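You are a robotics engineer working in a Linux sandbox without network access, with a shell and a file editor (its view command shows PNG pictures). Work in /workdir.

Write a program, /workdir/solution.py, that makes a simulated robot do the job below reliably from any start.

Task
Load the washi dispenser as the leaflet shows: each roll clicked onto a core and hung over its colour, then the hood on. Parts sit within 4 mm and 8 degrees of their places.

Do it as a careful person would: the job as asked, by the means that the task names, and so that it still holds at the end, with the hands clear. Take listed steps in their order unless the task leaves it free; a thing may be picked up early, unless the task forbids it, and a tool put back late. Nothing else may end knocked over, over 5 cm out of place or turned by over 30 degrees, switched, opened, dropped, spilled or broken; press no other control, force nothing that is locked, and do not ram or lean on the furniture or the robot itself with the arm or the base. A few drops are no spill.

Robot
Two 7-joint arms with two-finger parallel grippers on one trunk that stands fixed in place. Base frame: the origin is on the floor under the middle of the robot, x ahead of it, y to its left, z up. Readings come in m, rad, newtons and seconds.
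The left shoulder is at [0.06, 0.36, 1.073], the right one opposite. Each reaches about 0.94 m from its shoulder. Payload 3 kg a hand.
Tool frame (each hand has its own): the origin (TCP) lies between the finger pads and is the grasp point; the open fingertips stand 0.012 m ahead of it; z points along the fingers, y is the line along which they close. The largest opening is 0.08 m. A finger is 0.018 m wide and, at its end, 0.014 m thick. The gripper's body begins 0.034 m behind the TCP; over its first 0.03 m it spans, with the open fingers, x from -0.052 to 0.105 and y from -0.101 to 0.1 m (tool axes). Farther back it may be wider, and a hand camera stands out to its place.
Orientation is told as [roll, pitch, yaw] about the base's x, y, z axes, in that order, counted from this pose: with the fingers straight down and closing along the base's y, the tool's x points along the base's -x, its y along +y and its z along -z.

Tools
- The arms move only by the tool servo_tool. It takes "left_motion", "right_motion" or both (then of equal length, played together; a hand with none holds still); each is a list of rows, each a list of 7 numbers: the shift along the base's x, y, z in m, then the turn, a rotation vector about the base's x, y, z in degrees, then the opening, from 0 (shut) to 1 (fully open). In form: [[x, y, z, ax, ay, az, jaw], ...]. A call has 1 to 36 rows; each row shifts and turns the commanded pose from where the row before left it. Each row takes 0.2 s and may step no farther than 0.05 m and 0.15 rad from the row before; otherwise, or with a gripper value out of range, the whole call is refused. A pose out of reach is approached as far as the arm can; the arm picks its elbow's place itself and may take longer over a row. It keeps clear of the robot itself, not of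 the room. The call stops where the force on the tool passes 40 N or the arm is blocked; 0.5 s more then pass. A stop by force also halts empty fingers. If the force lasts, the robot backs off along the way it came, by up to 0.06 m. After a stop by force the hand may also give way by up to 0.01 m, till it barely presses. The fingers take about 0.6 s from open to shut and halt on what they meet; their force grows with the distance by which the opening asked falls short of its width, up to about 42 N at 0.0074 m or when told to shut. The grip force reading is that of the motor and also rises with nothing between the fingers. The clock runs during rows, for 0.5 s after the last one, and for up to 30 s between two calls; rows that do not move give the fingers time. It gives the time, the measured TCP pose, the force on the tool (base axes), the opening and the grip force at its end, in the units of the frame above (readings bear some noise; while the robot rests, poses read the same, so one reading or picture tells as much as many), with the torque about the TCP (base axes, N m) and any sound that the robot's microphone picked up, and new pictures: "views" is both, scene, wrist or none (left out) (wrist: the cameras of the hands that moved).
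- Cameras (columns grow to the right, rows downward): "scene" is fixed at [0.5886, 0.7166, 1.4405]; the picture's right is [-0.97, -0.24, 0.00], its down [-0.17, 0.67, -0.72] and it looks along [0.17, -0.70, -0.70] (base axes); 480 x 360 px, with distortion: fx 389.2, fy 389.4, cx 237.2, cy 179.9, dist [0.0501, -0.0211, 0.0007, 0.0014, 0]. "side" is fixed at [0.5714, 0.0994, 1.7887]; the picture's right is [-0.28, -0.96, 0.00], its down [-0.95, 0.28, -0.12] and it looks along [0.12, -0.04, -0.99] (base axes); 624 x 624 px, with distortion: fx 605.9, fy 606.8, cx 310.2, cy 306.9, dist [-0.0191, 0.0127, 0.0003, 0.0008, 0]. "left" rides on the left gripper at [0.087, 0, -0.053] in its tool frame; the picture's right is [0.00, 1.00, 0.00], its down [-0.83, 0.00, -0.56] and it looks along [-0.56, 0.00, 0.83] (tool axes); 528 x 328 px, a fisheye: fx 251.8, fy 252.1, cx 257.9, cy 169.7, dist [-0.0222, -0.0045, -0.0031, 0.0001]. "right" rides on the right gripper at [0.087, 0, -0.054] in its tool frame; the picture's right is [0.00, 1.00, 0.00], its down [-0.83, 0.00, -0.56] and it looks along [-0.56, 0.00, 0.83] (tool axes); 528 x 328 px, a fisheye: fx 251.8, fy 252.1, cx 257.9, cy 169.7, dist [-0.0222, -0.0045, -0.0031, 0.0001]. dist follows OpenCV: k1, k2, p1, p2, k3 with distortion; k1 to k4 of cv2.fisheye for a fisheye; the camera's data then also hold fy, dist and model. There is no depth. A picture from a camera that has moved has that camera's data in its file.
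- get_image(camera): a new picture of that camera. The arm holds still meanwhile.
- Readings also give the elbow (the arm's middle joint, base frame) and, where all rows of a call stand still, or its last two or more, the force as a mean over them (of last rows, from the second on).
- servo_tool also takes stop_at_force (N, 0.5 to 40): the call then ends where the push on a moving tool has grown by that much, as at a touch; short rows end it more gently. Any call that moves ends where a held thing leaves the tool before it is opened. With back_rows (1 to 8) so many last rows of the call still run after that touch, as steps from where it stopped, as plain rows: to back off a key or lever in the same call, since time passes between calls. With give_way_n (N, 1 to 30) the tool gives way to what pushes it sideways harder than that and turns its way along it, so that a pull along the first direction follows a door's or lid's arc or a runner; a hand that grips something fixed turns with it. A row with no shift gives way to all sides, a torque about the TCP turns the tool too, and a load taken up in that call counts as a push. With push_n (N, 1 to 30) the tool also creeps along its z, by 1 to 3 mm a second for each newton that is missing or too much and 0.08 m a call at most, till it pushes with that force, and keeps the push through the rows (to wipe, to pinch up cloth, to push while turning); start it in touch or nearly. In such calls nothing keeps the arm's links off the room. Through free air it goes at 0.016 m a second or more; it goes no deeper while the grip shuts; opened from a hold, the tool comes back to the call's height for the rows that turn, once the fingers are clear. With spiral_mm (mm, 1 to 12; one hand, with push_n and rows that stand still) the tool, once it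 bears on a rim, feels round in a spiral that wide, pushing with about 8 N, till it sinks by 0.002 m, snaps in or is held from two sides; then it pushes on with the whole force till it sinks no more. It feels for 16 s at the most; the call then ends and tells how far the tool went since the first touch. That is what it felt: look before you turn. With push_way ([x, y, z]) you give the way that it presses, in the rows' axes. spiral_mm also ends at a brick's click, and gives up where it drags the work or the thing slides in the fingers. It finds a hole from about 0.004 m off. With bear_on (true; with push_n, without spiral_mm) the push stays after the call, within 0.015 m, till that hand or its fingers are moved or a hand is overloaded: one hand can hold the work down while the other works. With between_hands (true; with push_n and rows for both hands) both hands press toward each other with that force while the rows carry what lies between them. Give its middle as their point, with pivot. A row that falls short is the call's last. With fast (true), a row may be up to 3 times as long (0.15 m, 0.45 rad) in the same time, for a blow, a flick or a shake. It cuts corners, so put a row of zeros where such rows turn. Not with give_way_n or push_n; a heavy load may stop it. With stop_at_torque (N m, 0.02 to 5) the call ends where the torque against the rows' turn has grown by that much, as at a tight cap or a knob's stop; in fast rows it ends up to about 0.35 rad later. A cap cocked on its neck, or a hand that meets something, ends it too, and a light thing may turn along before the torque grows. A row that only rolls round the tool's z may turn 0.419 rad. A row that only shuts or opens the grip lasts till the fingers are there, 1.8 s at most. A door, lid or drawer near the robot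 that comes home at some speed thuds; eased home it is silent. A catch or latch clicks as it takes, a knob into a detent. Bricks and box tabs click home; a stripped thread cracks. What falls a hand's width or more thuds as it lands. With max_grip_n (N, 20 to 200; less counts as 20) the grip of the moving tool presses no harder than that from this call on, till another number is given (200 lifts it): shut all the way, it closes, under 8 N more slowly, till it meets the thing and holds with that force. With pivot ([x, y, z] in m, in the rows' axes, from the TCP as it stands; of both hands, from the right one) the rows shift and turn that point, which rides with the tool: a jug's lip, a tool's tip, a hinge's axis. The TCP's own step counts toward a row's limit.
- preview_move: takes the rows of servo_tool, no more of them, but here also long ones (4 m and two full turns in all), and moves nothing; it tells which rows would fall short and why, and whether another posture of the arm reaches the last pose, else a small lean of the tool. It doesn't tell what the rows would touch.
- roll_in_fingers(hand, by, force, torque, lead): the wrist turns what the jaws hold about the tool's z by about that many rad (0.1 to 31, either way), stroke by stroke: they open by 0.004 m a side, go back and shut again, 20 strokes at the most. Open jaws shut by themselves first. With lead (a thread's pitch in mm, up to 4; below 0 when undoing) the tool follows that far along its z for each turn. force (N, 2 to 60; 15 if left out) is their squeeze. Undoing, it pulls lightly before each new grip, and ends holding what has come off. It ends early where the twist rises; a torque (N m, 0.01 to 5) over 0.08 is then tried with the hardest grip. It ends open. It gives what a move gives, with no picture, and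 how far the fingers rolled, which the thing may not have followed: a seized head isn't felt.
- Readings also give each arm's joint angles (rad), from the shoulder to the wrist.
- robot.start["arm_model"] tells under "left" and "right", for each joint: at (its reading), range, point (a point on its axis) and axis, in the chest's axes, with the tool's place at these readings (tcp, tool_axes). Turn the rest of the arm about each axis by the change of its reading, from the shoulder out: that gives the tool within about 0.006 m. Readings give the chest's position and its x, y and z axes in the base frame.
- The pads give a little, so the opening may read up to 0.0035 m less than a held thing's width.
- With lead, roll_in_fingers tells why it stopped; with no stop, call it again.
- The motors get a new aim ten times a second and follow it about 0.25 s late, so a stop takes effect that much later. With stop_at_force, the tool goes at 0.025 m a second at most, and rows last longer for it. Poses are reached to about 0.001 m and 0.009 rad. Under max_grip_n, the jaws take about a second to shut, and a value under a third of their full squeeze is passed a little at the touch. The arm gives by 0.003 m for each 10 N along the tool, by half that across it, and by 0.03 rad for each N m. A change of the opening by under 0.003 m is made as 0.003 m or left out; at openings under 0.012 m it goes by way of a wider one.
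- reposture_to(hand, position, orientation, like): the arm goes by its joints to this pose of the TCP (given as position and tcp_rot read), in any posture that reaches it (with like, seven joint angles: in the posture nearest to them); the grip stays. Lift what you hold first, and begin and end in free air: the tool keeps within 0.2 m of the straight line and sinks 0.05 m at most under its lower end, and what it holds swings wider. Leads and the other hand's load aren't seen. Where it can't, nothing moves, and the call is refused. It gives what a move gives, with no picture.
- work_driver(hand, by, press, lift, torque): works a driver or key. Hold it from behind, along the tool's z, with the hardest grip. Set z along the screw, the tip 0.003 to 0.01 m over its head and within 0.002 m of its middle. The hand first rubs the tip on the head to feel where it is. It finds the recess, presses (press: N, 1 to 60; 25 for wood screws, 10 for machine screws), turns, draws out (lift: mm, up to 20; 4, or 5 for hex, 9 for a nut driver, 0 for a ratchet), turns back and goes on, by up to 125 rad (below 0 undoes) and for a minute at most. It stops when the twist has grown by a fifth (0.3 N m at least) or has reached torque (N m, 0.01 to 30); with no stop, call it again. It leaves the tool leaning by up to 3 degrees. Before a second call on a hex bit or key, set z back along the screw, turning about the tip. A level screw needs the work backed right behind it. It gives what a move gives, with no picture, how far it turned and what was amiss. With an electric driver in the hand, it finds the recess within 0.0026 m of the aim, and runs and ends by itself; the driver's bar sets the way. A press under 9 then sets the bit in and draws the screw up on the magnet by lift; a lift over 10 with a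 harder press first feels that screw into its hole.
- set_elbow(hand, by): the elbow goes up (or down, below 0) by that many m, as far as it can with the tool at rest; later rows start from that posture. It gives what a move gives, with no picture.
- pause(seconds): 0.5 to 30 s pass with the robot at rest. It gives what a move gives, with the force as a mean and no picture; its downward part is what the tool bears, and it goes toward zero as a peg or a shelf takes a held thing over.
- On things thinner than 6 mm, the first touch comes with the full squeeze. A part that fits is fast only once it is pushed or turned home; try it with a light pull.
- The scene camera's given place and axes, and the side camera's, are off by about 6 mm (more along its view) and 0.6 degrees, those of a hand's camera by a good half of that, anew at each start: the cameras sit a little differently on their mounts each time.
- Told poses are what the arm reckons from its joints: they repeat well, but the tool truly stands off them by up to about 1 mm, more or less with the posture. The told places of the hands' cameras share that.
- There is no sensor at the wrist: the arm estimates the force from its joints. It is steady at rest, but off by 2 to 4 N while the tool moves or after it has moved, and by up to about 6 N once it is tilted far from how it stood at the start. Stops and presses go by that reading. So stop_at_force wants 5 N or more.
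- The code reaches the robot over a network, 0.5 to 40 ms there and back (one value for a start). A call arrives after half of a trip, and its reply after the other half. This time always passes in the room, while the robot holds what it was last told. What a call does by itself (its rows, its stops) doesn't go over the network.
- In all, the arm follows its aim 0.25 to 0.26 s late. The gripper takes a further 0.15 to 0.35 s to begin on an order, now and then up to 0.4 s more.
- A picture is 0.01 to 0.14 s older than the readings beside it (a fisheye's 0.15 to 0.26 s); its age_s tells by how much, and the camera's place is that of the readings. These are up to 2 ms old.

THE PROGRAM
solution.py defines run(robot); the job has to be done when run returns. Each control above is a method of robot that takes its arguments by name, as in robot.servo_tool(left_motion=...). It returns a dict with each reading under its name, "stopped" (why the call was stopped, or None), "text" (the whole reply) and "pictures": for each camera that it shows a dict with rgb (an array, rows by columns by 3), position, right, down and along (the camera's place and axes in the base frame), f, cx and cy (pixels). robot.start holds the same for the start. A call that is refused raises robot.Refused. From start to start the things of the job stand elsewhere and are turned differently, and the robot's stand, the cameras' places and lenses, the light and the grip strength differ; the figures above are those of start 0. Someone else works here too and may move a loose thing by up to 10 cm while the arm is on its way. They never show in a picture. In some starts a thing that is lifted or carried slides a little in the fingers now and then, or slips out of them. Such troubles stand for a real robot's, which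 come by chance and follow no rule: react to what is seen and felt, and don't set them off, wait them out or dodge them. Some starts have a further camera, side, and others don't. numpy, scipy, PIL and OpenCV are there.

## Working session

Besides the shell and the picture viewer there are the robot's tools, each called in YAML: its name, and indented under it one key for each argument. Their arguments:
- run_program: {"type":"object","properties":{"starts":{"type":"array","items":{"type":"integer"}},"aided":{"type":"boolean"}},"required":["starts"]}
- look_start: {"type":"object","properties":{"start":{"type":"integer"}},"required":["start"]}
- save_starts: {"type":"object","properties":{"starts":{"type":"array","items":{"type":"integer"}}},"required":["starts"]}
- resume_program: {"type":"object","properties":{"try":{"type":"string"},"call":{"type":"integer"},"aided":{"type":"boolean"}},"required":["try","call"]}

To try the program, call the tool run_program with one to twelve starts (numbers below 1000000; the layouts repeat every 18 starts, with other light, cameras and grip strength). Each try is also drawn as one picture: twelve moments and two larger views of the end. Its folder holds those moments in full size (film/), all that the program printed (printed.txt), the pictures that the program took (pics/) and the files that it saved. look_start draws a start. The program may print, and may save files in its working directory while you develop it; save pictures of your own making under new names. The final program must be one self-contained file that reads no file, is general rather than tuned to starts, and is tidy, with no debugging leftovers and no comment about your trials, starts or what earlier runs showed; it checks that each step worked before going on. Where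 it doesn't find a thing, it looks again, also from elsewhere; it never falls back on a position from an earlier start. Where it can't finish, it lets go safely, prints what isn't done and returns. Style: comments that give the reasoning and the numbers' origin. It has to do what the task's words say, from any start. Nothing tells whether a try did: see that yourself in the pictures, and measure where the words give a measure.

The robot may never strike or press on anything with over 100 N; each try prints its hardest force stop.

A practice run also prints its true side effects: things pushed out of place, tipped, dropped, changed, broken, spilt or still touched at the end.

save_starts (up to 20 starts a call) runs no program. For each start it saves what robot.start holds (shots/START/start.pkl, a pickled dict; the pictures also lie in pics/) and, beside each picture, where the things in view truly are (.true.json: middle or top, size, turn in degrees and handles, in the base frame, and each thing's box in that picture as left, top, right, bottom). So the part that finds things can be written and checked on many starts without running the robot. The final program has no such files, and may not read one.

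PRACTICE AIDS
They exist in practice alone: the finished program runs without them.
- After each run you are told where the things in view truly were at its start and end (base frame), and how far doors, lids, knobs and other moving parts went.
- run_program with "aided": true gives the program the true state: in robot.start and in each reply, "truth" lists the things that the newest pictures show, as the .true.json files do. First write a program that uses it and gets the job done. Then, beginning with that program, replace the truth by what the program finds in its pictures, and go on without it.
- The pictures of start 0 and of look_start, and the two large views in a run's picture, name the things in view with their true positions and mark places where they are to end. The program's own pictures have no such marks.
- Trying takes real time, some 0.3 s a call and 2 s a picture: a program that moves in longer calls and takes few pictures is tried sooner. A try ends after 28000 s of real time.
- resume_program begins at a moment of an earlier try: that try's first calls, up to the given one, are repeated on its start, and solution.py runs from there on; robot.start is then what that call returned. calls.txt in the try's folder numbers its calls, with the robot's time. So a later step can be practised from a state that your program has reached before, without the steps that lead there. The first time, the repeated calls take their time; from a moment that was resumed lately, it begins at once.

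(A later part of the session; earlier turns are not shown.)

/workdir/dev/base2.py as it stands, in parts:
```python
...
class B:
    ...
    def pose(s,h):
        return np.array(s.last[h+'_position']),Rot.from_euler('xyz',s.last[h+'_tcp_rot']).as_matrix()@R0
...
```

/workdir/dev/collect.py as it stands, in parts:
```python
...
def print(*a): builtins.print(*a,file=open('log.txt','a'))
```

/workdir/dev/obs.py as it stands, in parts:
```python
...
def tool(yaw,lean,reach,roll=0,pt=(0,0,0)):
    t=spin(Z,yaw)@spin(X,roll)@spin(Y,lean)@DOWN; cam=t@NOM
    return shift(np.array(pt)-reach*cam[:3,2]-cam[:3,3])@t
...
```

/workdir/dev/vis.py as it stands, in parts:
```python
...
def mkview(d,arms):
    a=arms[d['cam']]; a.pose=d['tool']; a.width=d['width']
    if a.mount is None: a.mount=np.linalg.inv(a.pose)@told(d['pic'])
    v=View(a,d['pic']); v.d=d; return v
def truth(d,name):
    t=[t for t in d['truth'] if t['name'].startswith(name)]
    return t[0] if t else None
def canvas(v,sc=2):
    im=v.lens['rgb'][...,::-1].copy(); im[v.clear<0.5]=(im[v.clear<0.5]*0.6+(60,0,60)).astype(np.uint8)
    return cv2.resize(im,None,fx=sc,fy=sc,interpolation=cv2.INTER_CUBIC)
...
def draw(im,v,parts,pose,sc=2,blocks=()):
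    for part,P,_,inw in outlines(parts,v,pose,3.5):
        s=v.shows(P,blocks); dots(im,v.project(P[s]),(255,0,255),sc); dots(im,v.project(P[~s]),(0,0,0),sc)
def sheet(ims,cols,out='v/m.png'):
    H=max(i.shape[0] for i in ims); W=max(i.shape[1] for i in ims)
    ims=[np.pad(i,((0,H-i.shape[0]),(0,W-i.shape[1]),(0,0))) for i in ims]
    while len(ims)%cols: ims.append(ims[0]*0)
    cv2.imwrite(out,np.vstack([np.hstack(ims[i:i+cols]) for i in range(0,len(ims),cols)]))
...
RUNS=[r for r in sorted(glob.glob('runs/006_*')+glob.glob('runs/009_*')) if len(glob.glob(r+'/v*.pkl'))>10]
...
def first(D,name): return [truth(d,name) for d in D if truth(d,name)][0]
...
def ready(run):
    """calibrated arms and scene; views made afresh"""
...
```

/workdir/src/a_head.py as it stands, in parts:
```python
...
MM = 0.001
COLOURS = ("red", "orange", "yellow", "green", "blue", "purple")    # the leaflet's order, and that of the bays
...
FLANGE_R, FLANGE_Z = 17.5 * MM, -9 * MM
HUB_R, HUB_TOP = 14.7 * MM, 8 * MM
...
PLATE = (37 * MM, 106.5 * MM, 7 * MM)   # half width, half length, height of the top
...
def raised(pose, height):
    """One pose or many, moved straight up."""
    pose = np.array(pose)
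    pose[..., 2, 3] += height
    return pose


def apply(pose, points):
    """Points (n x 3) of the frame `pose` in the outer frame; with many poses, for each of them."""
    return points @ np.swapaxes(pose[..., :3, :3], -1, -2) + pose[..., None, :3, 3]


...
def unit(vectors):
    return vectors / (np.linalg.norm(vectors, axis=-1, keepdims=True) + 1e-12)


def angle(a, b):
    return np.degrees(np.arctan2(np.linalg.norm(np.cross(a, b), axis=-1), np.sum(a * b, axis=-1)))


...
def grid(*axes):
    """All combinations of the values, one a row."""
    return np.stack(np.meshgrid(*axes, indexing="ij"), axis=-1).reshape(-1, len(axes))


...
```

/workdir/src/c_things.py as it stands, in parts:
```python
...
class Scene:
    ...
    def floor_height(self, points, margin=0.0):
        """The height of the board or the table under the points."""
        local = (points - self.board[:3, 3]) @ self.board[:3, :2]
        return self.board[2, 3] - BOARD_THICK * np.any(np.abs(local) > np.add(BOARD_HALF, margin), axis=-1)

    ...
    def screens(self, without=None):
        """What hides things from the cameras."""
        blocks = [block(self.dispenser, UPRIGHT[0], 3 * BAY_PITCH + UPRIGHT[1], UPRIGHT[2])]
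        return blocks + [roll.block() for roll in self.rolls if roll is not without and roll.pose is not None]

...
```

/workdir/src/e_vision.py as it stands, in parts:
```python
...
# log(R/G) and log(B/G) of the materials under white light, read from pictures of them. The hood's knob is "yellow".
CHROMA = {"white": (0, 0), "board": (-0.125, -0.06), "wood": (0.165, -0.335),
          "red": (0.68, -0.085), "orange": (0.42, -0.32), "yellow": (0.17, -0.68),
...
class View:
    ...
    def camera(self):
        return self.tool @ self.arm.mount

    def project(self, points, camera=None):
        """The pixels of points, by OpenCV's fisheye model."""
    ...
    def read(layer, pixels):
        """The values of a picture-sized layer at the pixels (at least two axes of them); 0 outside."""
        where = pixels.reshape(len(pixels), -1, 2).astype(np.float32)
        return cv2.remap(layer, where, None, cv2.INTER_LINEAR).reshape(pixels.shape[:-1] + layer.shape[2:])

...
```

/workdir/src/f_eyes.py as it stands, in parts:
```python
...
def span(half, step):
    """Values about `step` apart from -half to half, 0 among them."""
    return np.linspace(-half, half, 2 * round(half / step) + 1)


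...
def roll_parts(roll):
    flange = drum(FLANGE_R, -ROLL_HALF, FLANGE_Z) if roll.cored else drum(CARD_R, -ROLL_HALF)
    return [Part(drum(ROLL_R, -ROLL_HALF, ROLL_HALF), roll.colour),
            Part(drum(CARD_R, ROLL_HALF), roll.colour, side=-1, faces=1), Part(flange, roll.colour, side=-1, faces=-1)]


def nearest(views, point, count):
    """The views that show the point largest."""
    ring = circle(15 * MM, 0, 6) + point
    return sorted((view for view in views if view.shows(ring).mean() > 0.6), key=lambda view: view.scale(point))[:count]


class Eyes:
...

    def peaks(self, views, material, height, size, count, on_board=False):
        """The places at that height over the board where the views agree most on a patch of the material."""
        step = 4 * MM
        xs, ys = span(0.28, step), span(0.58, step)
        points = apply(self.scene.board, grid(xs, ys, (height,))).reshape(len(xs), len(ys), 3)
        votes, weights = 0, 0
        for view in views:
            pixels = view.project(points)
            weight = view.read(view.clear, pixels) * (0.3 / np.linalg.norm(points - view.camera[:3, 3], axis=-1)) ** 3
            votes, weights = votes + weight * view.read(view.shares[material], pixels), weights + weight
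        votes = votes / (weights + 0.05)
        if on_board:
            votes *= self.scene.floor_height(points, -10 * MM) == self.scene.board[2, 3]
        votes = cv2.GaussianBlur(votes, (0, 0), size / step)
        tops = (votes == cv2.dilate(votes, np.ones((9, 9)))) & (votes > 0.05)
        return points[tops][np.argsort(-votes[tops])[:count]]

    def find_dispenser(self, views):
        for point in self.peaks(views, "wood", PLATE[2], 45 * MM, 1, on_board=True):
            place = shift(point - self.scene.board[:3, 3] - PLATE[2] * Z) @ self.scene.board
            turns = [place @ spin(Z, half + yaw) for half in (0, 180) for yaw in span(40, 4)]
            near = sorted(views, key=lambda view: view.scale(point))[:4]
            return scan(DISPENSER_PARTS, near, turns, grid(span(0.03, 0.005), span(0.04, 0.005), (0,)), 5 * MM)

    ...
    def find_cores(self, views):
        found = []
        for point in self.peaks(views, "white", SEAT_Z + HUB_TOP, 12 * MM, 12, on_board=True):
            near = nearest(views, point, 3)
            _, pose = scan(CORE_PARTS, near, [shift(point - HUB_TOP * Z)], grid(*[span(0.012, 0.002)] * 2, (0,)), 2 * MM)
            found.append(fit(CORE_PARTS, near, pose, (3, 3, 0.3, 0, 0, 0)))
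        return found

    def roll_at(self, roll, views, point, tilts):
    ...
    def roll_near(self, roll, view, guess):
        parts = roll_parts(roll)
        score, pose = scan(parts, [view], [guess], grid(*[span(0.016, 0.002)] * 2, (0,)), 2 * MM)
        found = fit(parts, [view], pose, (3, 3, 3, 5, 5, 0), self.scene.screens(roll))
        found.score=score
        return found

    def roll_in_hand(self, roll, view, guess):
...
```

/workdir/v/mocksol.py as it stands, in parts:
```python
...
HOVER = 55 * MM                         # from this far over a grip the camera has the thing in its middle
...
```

View /workdir/v/m.png

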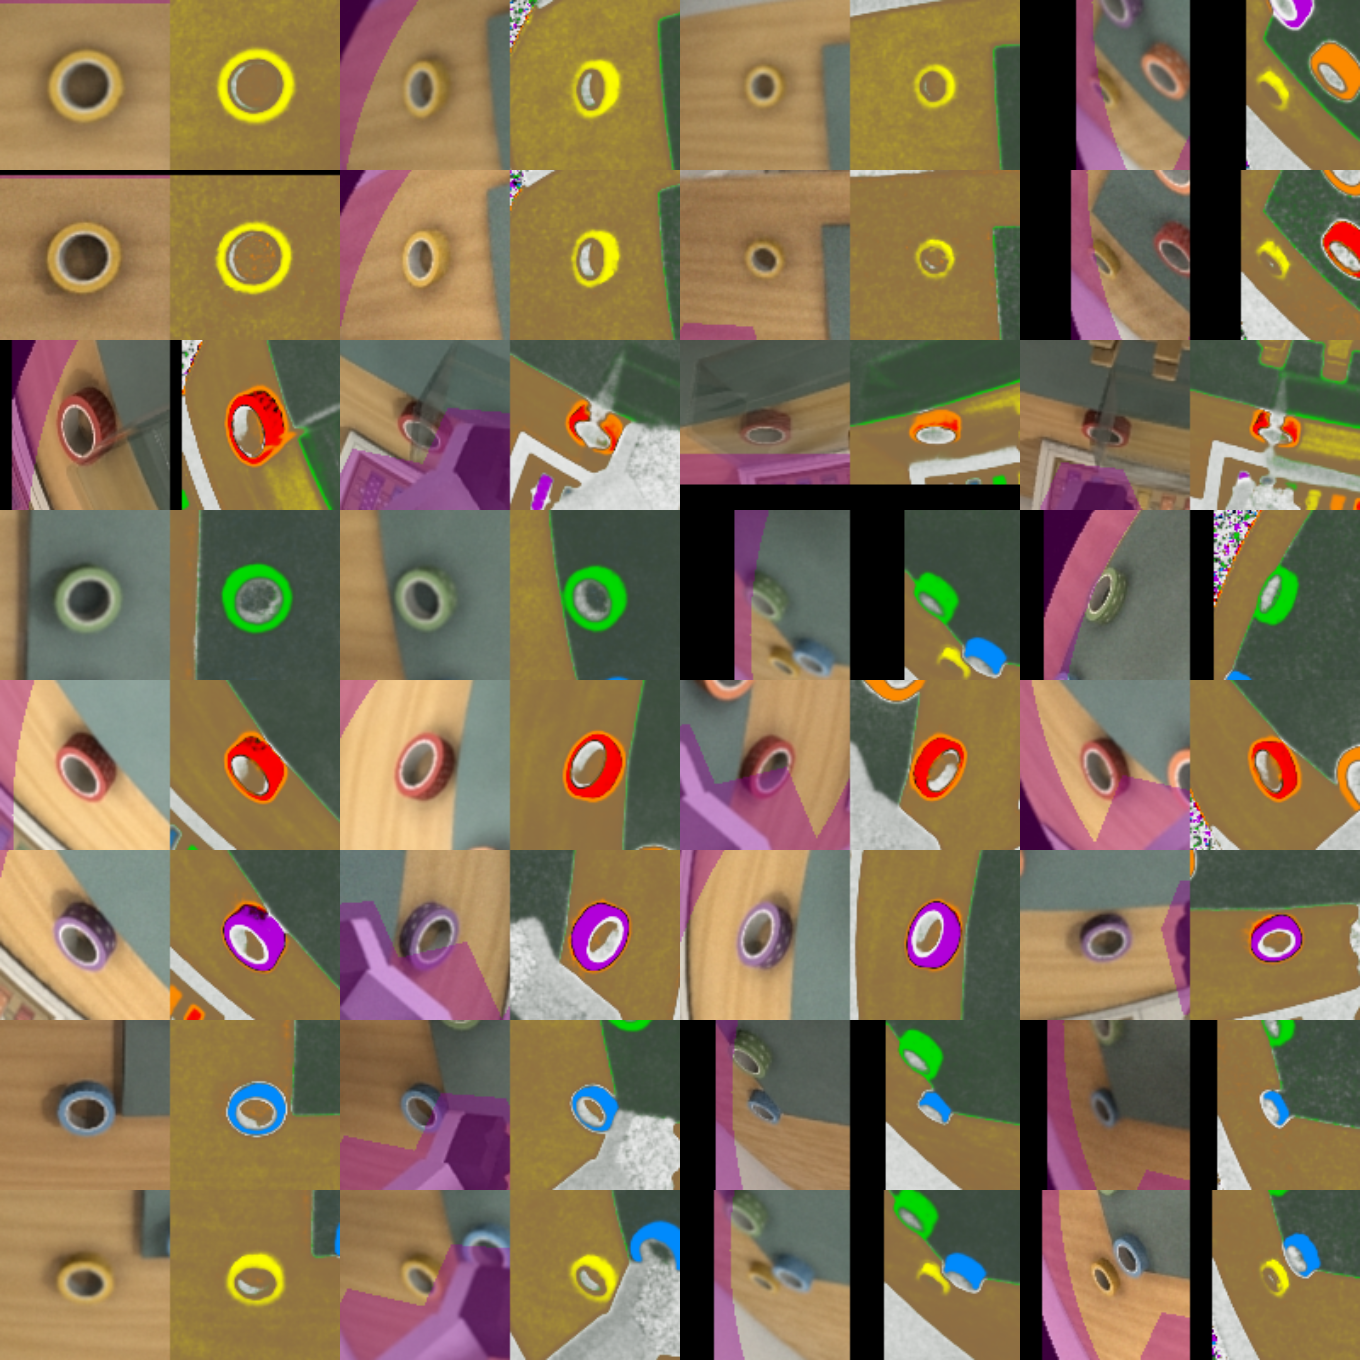

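```bash
cd /workdir && python3 - <<'E'
s=open('src/f_eyes.py').read()
a=s.index('    def peaks('); b=s.index('    def find_dispenser(')
s=s[:a]+'''    def peaks(self, views, material, height, radius, count, on_board=False):
        """Where, at that height over board or table, the views agree most on a patch of the material of that size."""
        step = 4 * MM
        xs, ys = span(0.28, step), span(0.58, step)
        points = apply(self.scene.board, grid(xs, ys, (0,))).reshape(len(xs), len(ys), 3)
        floor = self.scene.floor_height(points)
        points[..., 2] = floor + height
        votes, weights = 0, 0
        for view in views:
            pixels = view.project(points)
            rays = view.camera[:3, 3] - points
            weight = view.read(view.clear, pixels) * np.abs(unit(rays)[..., 2] * 0.3 / np.linalg.norm(rays, axis=-1)) ** 3
            votes, weights = votes + weight * view.read(view.shares[material], pixels), weights + weight
        votes = votes / (weights + 0.01) * (floor == self.scene.board[2, 3] if on_board else 1)
        away = np.hypot(*np.meshgrid(*[span(1.5 * radius, step)] * 2)) / radius
        middle, rim = 1.0 * (away < 1), 1.0 * (abs(away - 1.25) < 0.25)
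        votes = cv2.filter2D(votes, -1, middle / middle.sum() - rim / rim.sum())
        tops = (votes == cv2.dilate(votes, np.ones((11, 11)))) & (votes > 0.03)
        return points[tops][np.argsort(-votes[tops])[:count]]

'''+s[b:]
s=s.replace('PLATE[2], 45 * MM, 1','PLATE[2], PLATE[1], 1').replace('SEAT_Z + HUB_TOP, 12 * MM, 12','SEAT_Z + HUB_TOP, FLANGE_R + 2 * MM, 12')
open('src/f_eyes.py','w').write(s)
E
sed -i 's/"wood": (0.165, -0.335)/"wood": (0.16, -0.345)/' src/e_vision.py
cat > v/t.py <<'E'
exec(open('dev/vis.py').read())
ER=[];n=0;worst=[];false=[]
for run in RUNS:
    arms,D,eyes=ready(run); b=np.array([*first(D,'loading')['centre'][:2],0.749]); t=time.time()
    V=[mkview(d,arms) for d in D if 'survey' in d['tag']]
    print(run[5:],((eyes.peaks(V,'wood',PLATE[2],PLATE[1],1,True)-b)*1000).round(0),[round(f.agreement,2) for f in eyes.find_cores(V)][5:8],end=' ')
    for roll in eyes.scene.rolls:
        T=first(D,roll.colour); ok=0
        for i,p in enumerate(eyes.peaks(V,roll.colour,10*MM,27*MM,4)):
            near=nearest(V,p,3)
            if not near: continue
            f=eyes.roll_at(roll,near,p,(0,)); e=(f.pose[:3,3]-T['centre'])*1000; good=np.linalg.norm(e)<8
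            if good: ok=1; ER.append([*e,angle(f.pose[:3,2],Z)-T['tilt'],i,np.linalg.norm(p-T['centre'])*1000]); worst.append((round(f.agreement,2),round(f.score,2)))
            else: false.append((round(f.agreement,2),round(f.score,2)))
        if not ok: print('MISSED',roll.colour,end=' ')
    print()
print('rolls',len(ER),np.mean(ER,0).round(2),np.std(ER,0).round(2),np.max(np.abs(ER),0).round(1)); print(np.array(sorted(worst)[:6]).tolist(),np.sort(np.array(worst)[:,1])[:5],np.array(sorted(false)[-6:]).tolist(),np.sort(np.array(false)[:,1])[-5:])
E
cat > v/t2.py <<'E'
exec(open('dev/vis.py').read())
for k in sys.argv[1:]: exec(k)
R={}; ims=[]
for run in RUNS[:6]:
    arms,D,eyes=ready(run); sc=eyes.scene; b=np.array([*first(D,'loading')['centre'][:2],0.749])
    for i,d in enumerate(D):
        tag=d['tag']
        if 'survey' in tag or 'cover' in tag: continue
        col=d['colour'] if tag!='hang' else COLOURS[(COLOURS+('hood',)).index(d['colour'])-1]
        for r in sc.rolls: r.pose,r.cored,r.hung=d['rolls'][r.colour]
        roll=sc.rolls[COLOURS.index(col)]; T=truth(d,col); v=mkview(d,arms)
        if T is None: continue
        if tag.startswith('carry'):
            if d['width']<0.03: continue
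            take=D[i-1]['tool']; g=np.linalg.inv(raised(take,-HOVER))@roll.pose
            f=eyes.roll_in_hand(roll,v,g); e=(f.pose[:3,3]-T['centre'])@v.tool[:3,:3]*1000
        else:
            f=eyes.roll_near(roll,v,roll.pose); e=(f.pose[:3,3]-T['centre'])@v.tool[:3,:3]*1000
        tilt=angle(f.pose[:3,2],Z); R.setdefault(tag,[]).append([*e,min(tilt,180-tilt)-min(T['tilt'],180-T['tilt']),f.score,f.agreement,f.sight])
        if np.abs(e).max()>2 or f.agreement<0.6: print(run[5:],i+1,tag,col,np.round(R[tag][-1],2))
        if run==RUNS[2] and col in('red','green') or run==RUNS[5] and col=='yellow':
            im=canvas(v,3); draw(im,v,roll_parts(roll),f.pose,3,sc.screens(roll) if not tag.startswith('carry') else ()); p=(v.project(f.pose[:3,3])*3).astype(int); p=np.clip(p,(180,150),(1400,834)); ims.append(im[p[1]-150:p[1]+150,p[0]-180:p[0]+180])
for k,v in R.items(): print(k,len(v),'\n   ',np.mean(v,0).round(2),'\n   ',np.std(v,0).round(2))
sheet(ims,5)
E
export OMP_NUM_THREADS=1 OPENBLAS_NUM_THREADS=1; python3 v/t.py > v/o1.txt 2>&1 & python3 v/t2.py; wait; cat v/o1.txt
```

```text
006_start0 13 pick_set_down_give_core red [-0.28  0.79 -2.02  0.28  0.97  0.99  1.  ]
006_start0 14 carry_set_down_give_core red [-0.55  1.25 -1.72  0.9   0.5   0.52  0.71]
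006_start0 17 pick_set_down_stand red [ 0.95  0.86 -2.1   0.78  0.64  0.79  1.  ]
006_start0 18 carry_set_down_stand red [-3.42  0.11 -2.16 -8.67  0.29  0.28  0.58]
006_start0 22 pick_set_down_give_core orange [-0.48  0.72 -2.14  0.13  0.9   0.96  1.  ]
006_start1 14 carry_press_give_core red [-0.63 -0.12 -0.66  0.49  0.47  0.56  0.71]
006_start1 16 carry_set_down_stand red [ 1.91 -0.38 -0.44 -0.87  0.45  0.41  0.69]
006_start1 23 carry_set_down_stand orange [-0.01 -0.62 -4.26 -8.86  0.47  0.49  0.63]
006_start1 30 carry_set_down_stand yellow [-0.39  0.49 -2.54 -6.89  0.42  0.37  0.69]
006_start1 31 pick_hang yellow [ 2.63  0.65 -0.84 -0.74  0.65  0.7   1.  ]
006_start1 32 carry_hang yellow [ 2.36  0.31 -0.69 -1.91  0.57  0.97  0.59]
006_start1 35 carry_press_give_core green [-4.6   0.11  2.7   2.71  0.43  0.49  0.76]
006_start2 13 pick_press_give_core red [ 0.42  0.61 -2.23  0.25  0.99  0.98  1.  ]
006_start2 16 carry_set_down_stand red [ 1.18 -0.1  -1.66 -0.23  0.46  0.45  0.7 ]
006_start2 20 pick_press_give_core orange [ 0.55  0.28 -2.28  0.13  0.99  0.98  1.  ]
006_start2 23 carry_set_down_stand orange [ 1.23 -0.31 -2.84 -0.11  0.45  0.43  0.67]
006_start2 27 pick_press_give_core yellow [-0.04  0.46 -2.08  0.47  0.95  0.98  1.  ]
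006_start2 30 carry_set_down_stand yellow [ 1.65 -0.45 -2.46 -0.17  0.4   0.43  0.67]
006_start2 34 pick_press_give_core green [ 21.22 -29.23 -10.33   0.61   0.86   0.94   1.  ]
006_start2 35 pick_press_give_core green [ 1.03 -0.24 -2.46  0.62  0.92  0.97  1.  ]
006_start2 36 pick_press_give_core green [ 0.59  0.04 -2.21  0.66  0.89  0.99  1.  ]
006_start2 37 carry_press_give_core green [ 1.38  0.7  -0.41  8.81  0.45  0.4   0.74]
006_start2 39 carry_set_down_stand green [ 1.46 -0.63 -1.69 -0.46  0.45  0.46  0.7 ]
006_start2 41 carry_hang green [ 1.24  0.1  -2.37 -1.93  0.56  0.96  0.52]
006_start2 43 pick_press_give_core blue [ 0.61  0.3  -2.39  0.38  0.95  0.97  1.  ]
006_start2 46 carry_set_down_stand blue [ 0.9  -0.14 -2.29 -0.16  0.42  0.48  0.71]
006_start2 50 pick_press_give_core purple [ 0.48  0.14 -2.05  0.35  0.91  0.93  1.  ]
006_start2 51 carry_press_give_core purple [-1.61  0.7   1.95  9.04  0.49  0.38  0.74]
006_start2 53 carry_set_down_stand purple [ 1.3  -0.07 -1.92 -0.33  0.46  0.46  0.7 ]
006_start2 55 carry_hang purple [ 0.6  -0.11 -2.25 -1.37  0.58  0.98  0.53]
006_start3 16 carry_set_down_stand red [ 0.58  0.46 -1.11 -0.07  0.44  0.46  0.72]
006_start3 20 pick_press_give_core orange [ 0.36 -0.06 -2.15  0.14  0.97  0.98  1.  ]
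006_start4 16 carry_set_down_stand red [-11.6   -0.32   2.69 -10.22   0.27   0.27   0.72]
006_start4 20 pick_press_give_core orange [ 0.41 -0.17 -2.21  0.1   0.99  1.    1.  ]
006_start4 23 carry_set_down_stand orange [ -4.39  -0.14  -2.03 -11.46   0.28   0.63   0.34]
006_start4 27 pick_set_down_give_core yellow [ 0.23 -0.1  -2.3   0.12  0.89  0.96  1.  ]
006_start4 29 pick_press_give_core yellow [ 0.05  0.69 -2.05  0.21  0.96  1.    1.  ]
006_start4 32 carry_set_down_stand yellow [-0.44 -0.41 -3.08 -3.91  0.41  0.41  0.68]
006_start4 36 pick_set_down_give_core green [ 0.38  0.26 -2.22  0.11  0.91  0.96  1.  ]
006_start4 41 carry_set_down_stand green [ -7.47  -0.26  -2.54 -14.32   0.29   0.58   0.3 ]
006_start4 45 pick_set_down_give_core blue [ 0.9   0.06 -2.16  0.17  0.95  0.93  1.  ]
006_start4 47 pick_press_give_core blue [-0.12 -0.02 -2.36  0.08  0.92  1.    1.  ]
006_start4 50 carry_set_down_stand blue [-8.67  0.1   3.42 -3.01  0.27  0.27  0.71]
006_start4 59 carry_set_down_stand purple [ 0.88  0.43 -2.01 -0.49  0.45  0.48  0.73]
006_start5 16 carry_set_down_stand red [-0.01  0.8  -1.71 -5.49  0.42  0.38  0.71]
006_start5 21 carry_press_give_core orange [-2.4   0.86  1.71  1.33  0.72  0.83  0.73]
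006_start5 23 carry_set_down_stand orange [ 1.21  0.55 -0.14 -0.41  0.46  0.46  0.72]
006_start5 30 carry_set_down_stand yellow [ 0.53  0.54 -2.31 -6.14  0.33  0.36  0.67]
006_start5 37 carry_set_down_stand green [ 1.09  1.11 -1.42 -4.09  0.43  0.41  0.71]
006_start5 44 carry_set_down_stand blue [ 0.98  1.18 -0.37 -0.26  0.43  0.42  0.71]
006_start5 51 carry_set_down_stand purple [ 1.92  1.53 -0.06 -0.63  0.47  0.45  0.72]
pick_set_down_give_core 6 
    [ 0.17  0.39 -2.14  0.17  0.93  0.96  1.  ] 
    [0.45 0.34 0.11 0.06 0.04 0.02 0.  ]
carry_set_down_give_core 5 
    [-0.88  0.43 -0.74  0.85  0.62  0.79  0.7 ] 
    [0.28 0.47 0.55 0.19 0.08 0.14 0.01]
pick_press_give_core 27 
    [ 1.29 -0.7  -2.11  0.34  0.95  0.97  1.  ] 
    [3.94 5.61 1.68 0.21 0.04 0.03 0.  ]
carry_press_give_core 24 
    [-1.22  0.38  0.09  1.55  0.63  0.79  0.71] 
    [0.98 0.44 0.95 2.28 0.09 0.16 0.03]
pick_set_down_stand 24 
    [ 0.39  0.39 -1.07  0.35  0.7   0.88  1.  ] 
    [0.29 0.41 0.64 0.17 0.05 0.03 0.  ]
carry_set_down_stand 23 
    [-0.85  0.15 -1.43 -3.79  0.4   0.43  0.66] 
    [3.63 0.59 1.69 4.28 0.07 0.08 0.11]
pick_hang 23 
    [ 0.85  0.53 -1.01 -0.3   0.75  0.84  1.  ] 
    [0.54 0.45 0.54 0.29 0.09 0.07 0.  ]
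carry_hang 23 
    [ 0.75  0.47 -1.11 -1.19  0.57  0.99  0.54] 
    [0.69 0.44 0.69 0.49 0.03 0.01 0.05]
hang 23 
    [ 0.54  0.44 -1.11 -0.47  0.63  0.92  0.61] 
    [0.54 0.45 0.56 0.36 0.04 0.06 0.1 ]
006_start0 [[-9. -1.  8.]] [np.float64(0.57), np.float64(0.28), np.float64(0.13)] 
006_start1 [[-8. -1.  7.]] [np.float64(0.48), np.float64(0.31), np.float64(0.17)] 
006_start2 [[-9. -0.  8.]] [np.float64(0.52), np.float64(0.13), np.float64(0.2)] 
006_start3 [[-12.  -0.   7.]] [np.float64(0.51), np.float64(0.14), np.float64(0.18)] 
006_start4 [[-11.  -1.   8.]] [np.float64(0.51), np.float64(0.2), np.float64(0.23)] 
006_start5 [[-12.   0.   7.]] [np.float64(0.61), np.float64(0.1), np.float64(0.22)] 
009_start24 [[-9. -1.  7.]] [np.float64(0.59), np.float64(0.21), np.float64(0.08)] 
009_start25 [[ 7. -1.  7.]] [np.float64(0.56), np.float64(0.28), np.float64(0.08)] 
009_start26 [[-9. -1.  7.]] [np.float64(0.59), np.float64(0.27), np.float64(0.36)] 
009_start27 [[ 7. -1.  7.]] [np.float64(0.57), np.float64(0.38), np.float64(0.23)] 
009_start28 [[-9. -1.  7.]] [np.float64(0.55), np.float64(0.33), np.float64(0.24)] 
009_start29 [[-9.  0.  7.]] [np.float64(0.61), np.float64(0.14), np.float64(0.1)] 
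009_start30 [[-8. -1.  7.]] [np.float64(0.56), np.float64(0.31), np.float64(0.23)] 
009_start31 [[-10.   0.   7.]] [np.float64(0.6), np.float64(0.24), np.float64(0.28)] 
009_start33 [[-9. -1.  7.]] [np.float64(0.6), np.float64(0.28), np.float64(0.22)] 
009_start34 [[-9. -1.  7.]] [np.float64(0.58), np.float64(0.16), np.float64(0.21)] 
009_start35 [[ 7. -1.  7.]] [np.float64(0.61), np.float64(0.24), np.float64(0.25)] 
rolls 104 [ 0.1  -0.09  1.44  3.7   0.07  4.47] [0.73 0.6  1.13 2.68 0.37 4.26] [ 2.6  2.   5.5 13.8  3.  35.1]
[[0.44, 0.34], [0.6, 0.53], [0.6, 0.6], [0.6, 0.68], [0.62, 0.4], [0.65, 0.58]] [0.11 0.27 0.28 0.34 0.4 ] [[0.31, 0.08], [0.33, 0.24], [0.37, 0.24], [0.41, 0.14], [0.46, 0.17], [0.46, 0.32]] [0.17 0.2  0.24 0.24 0.32]
```

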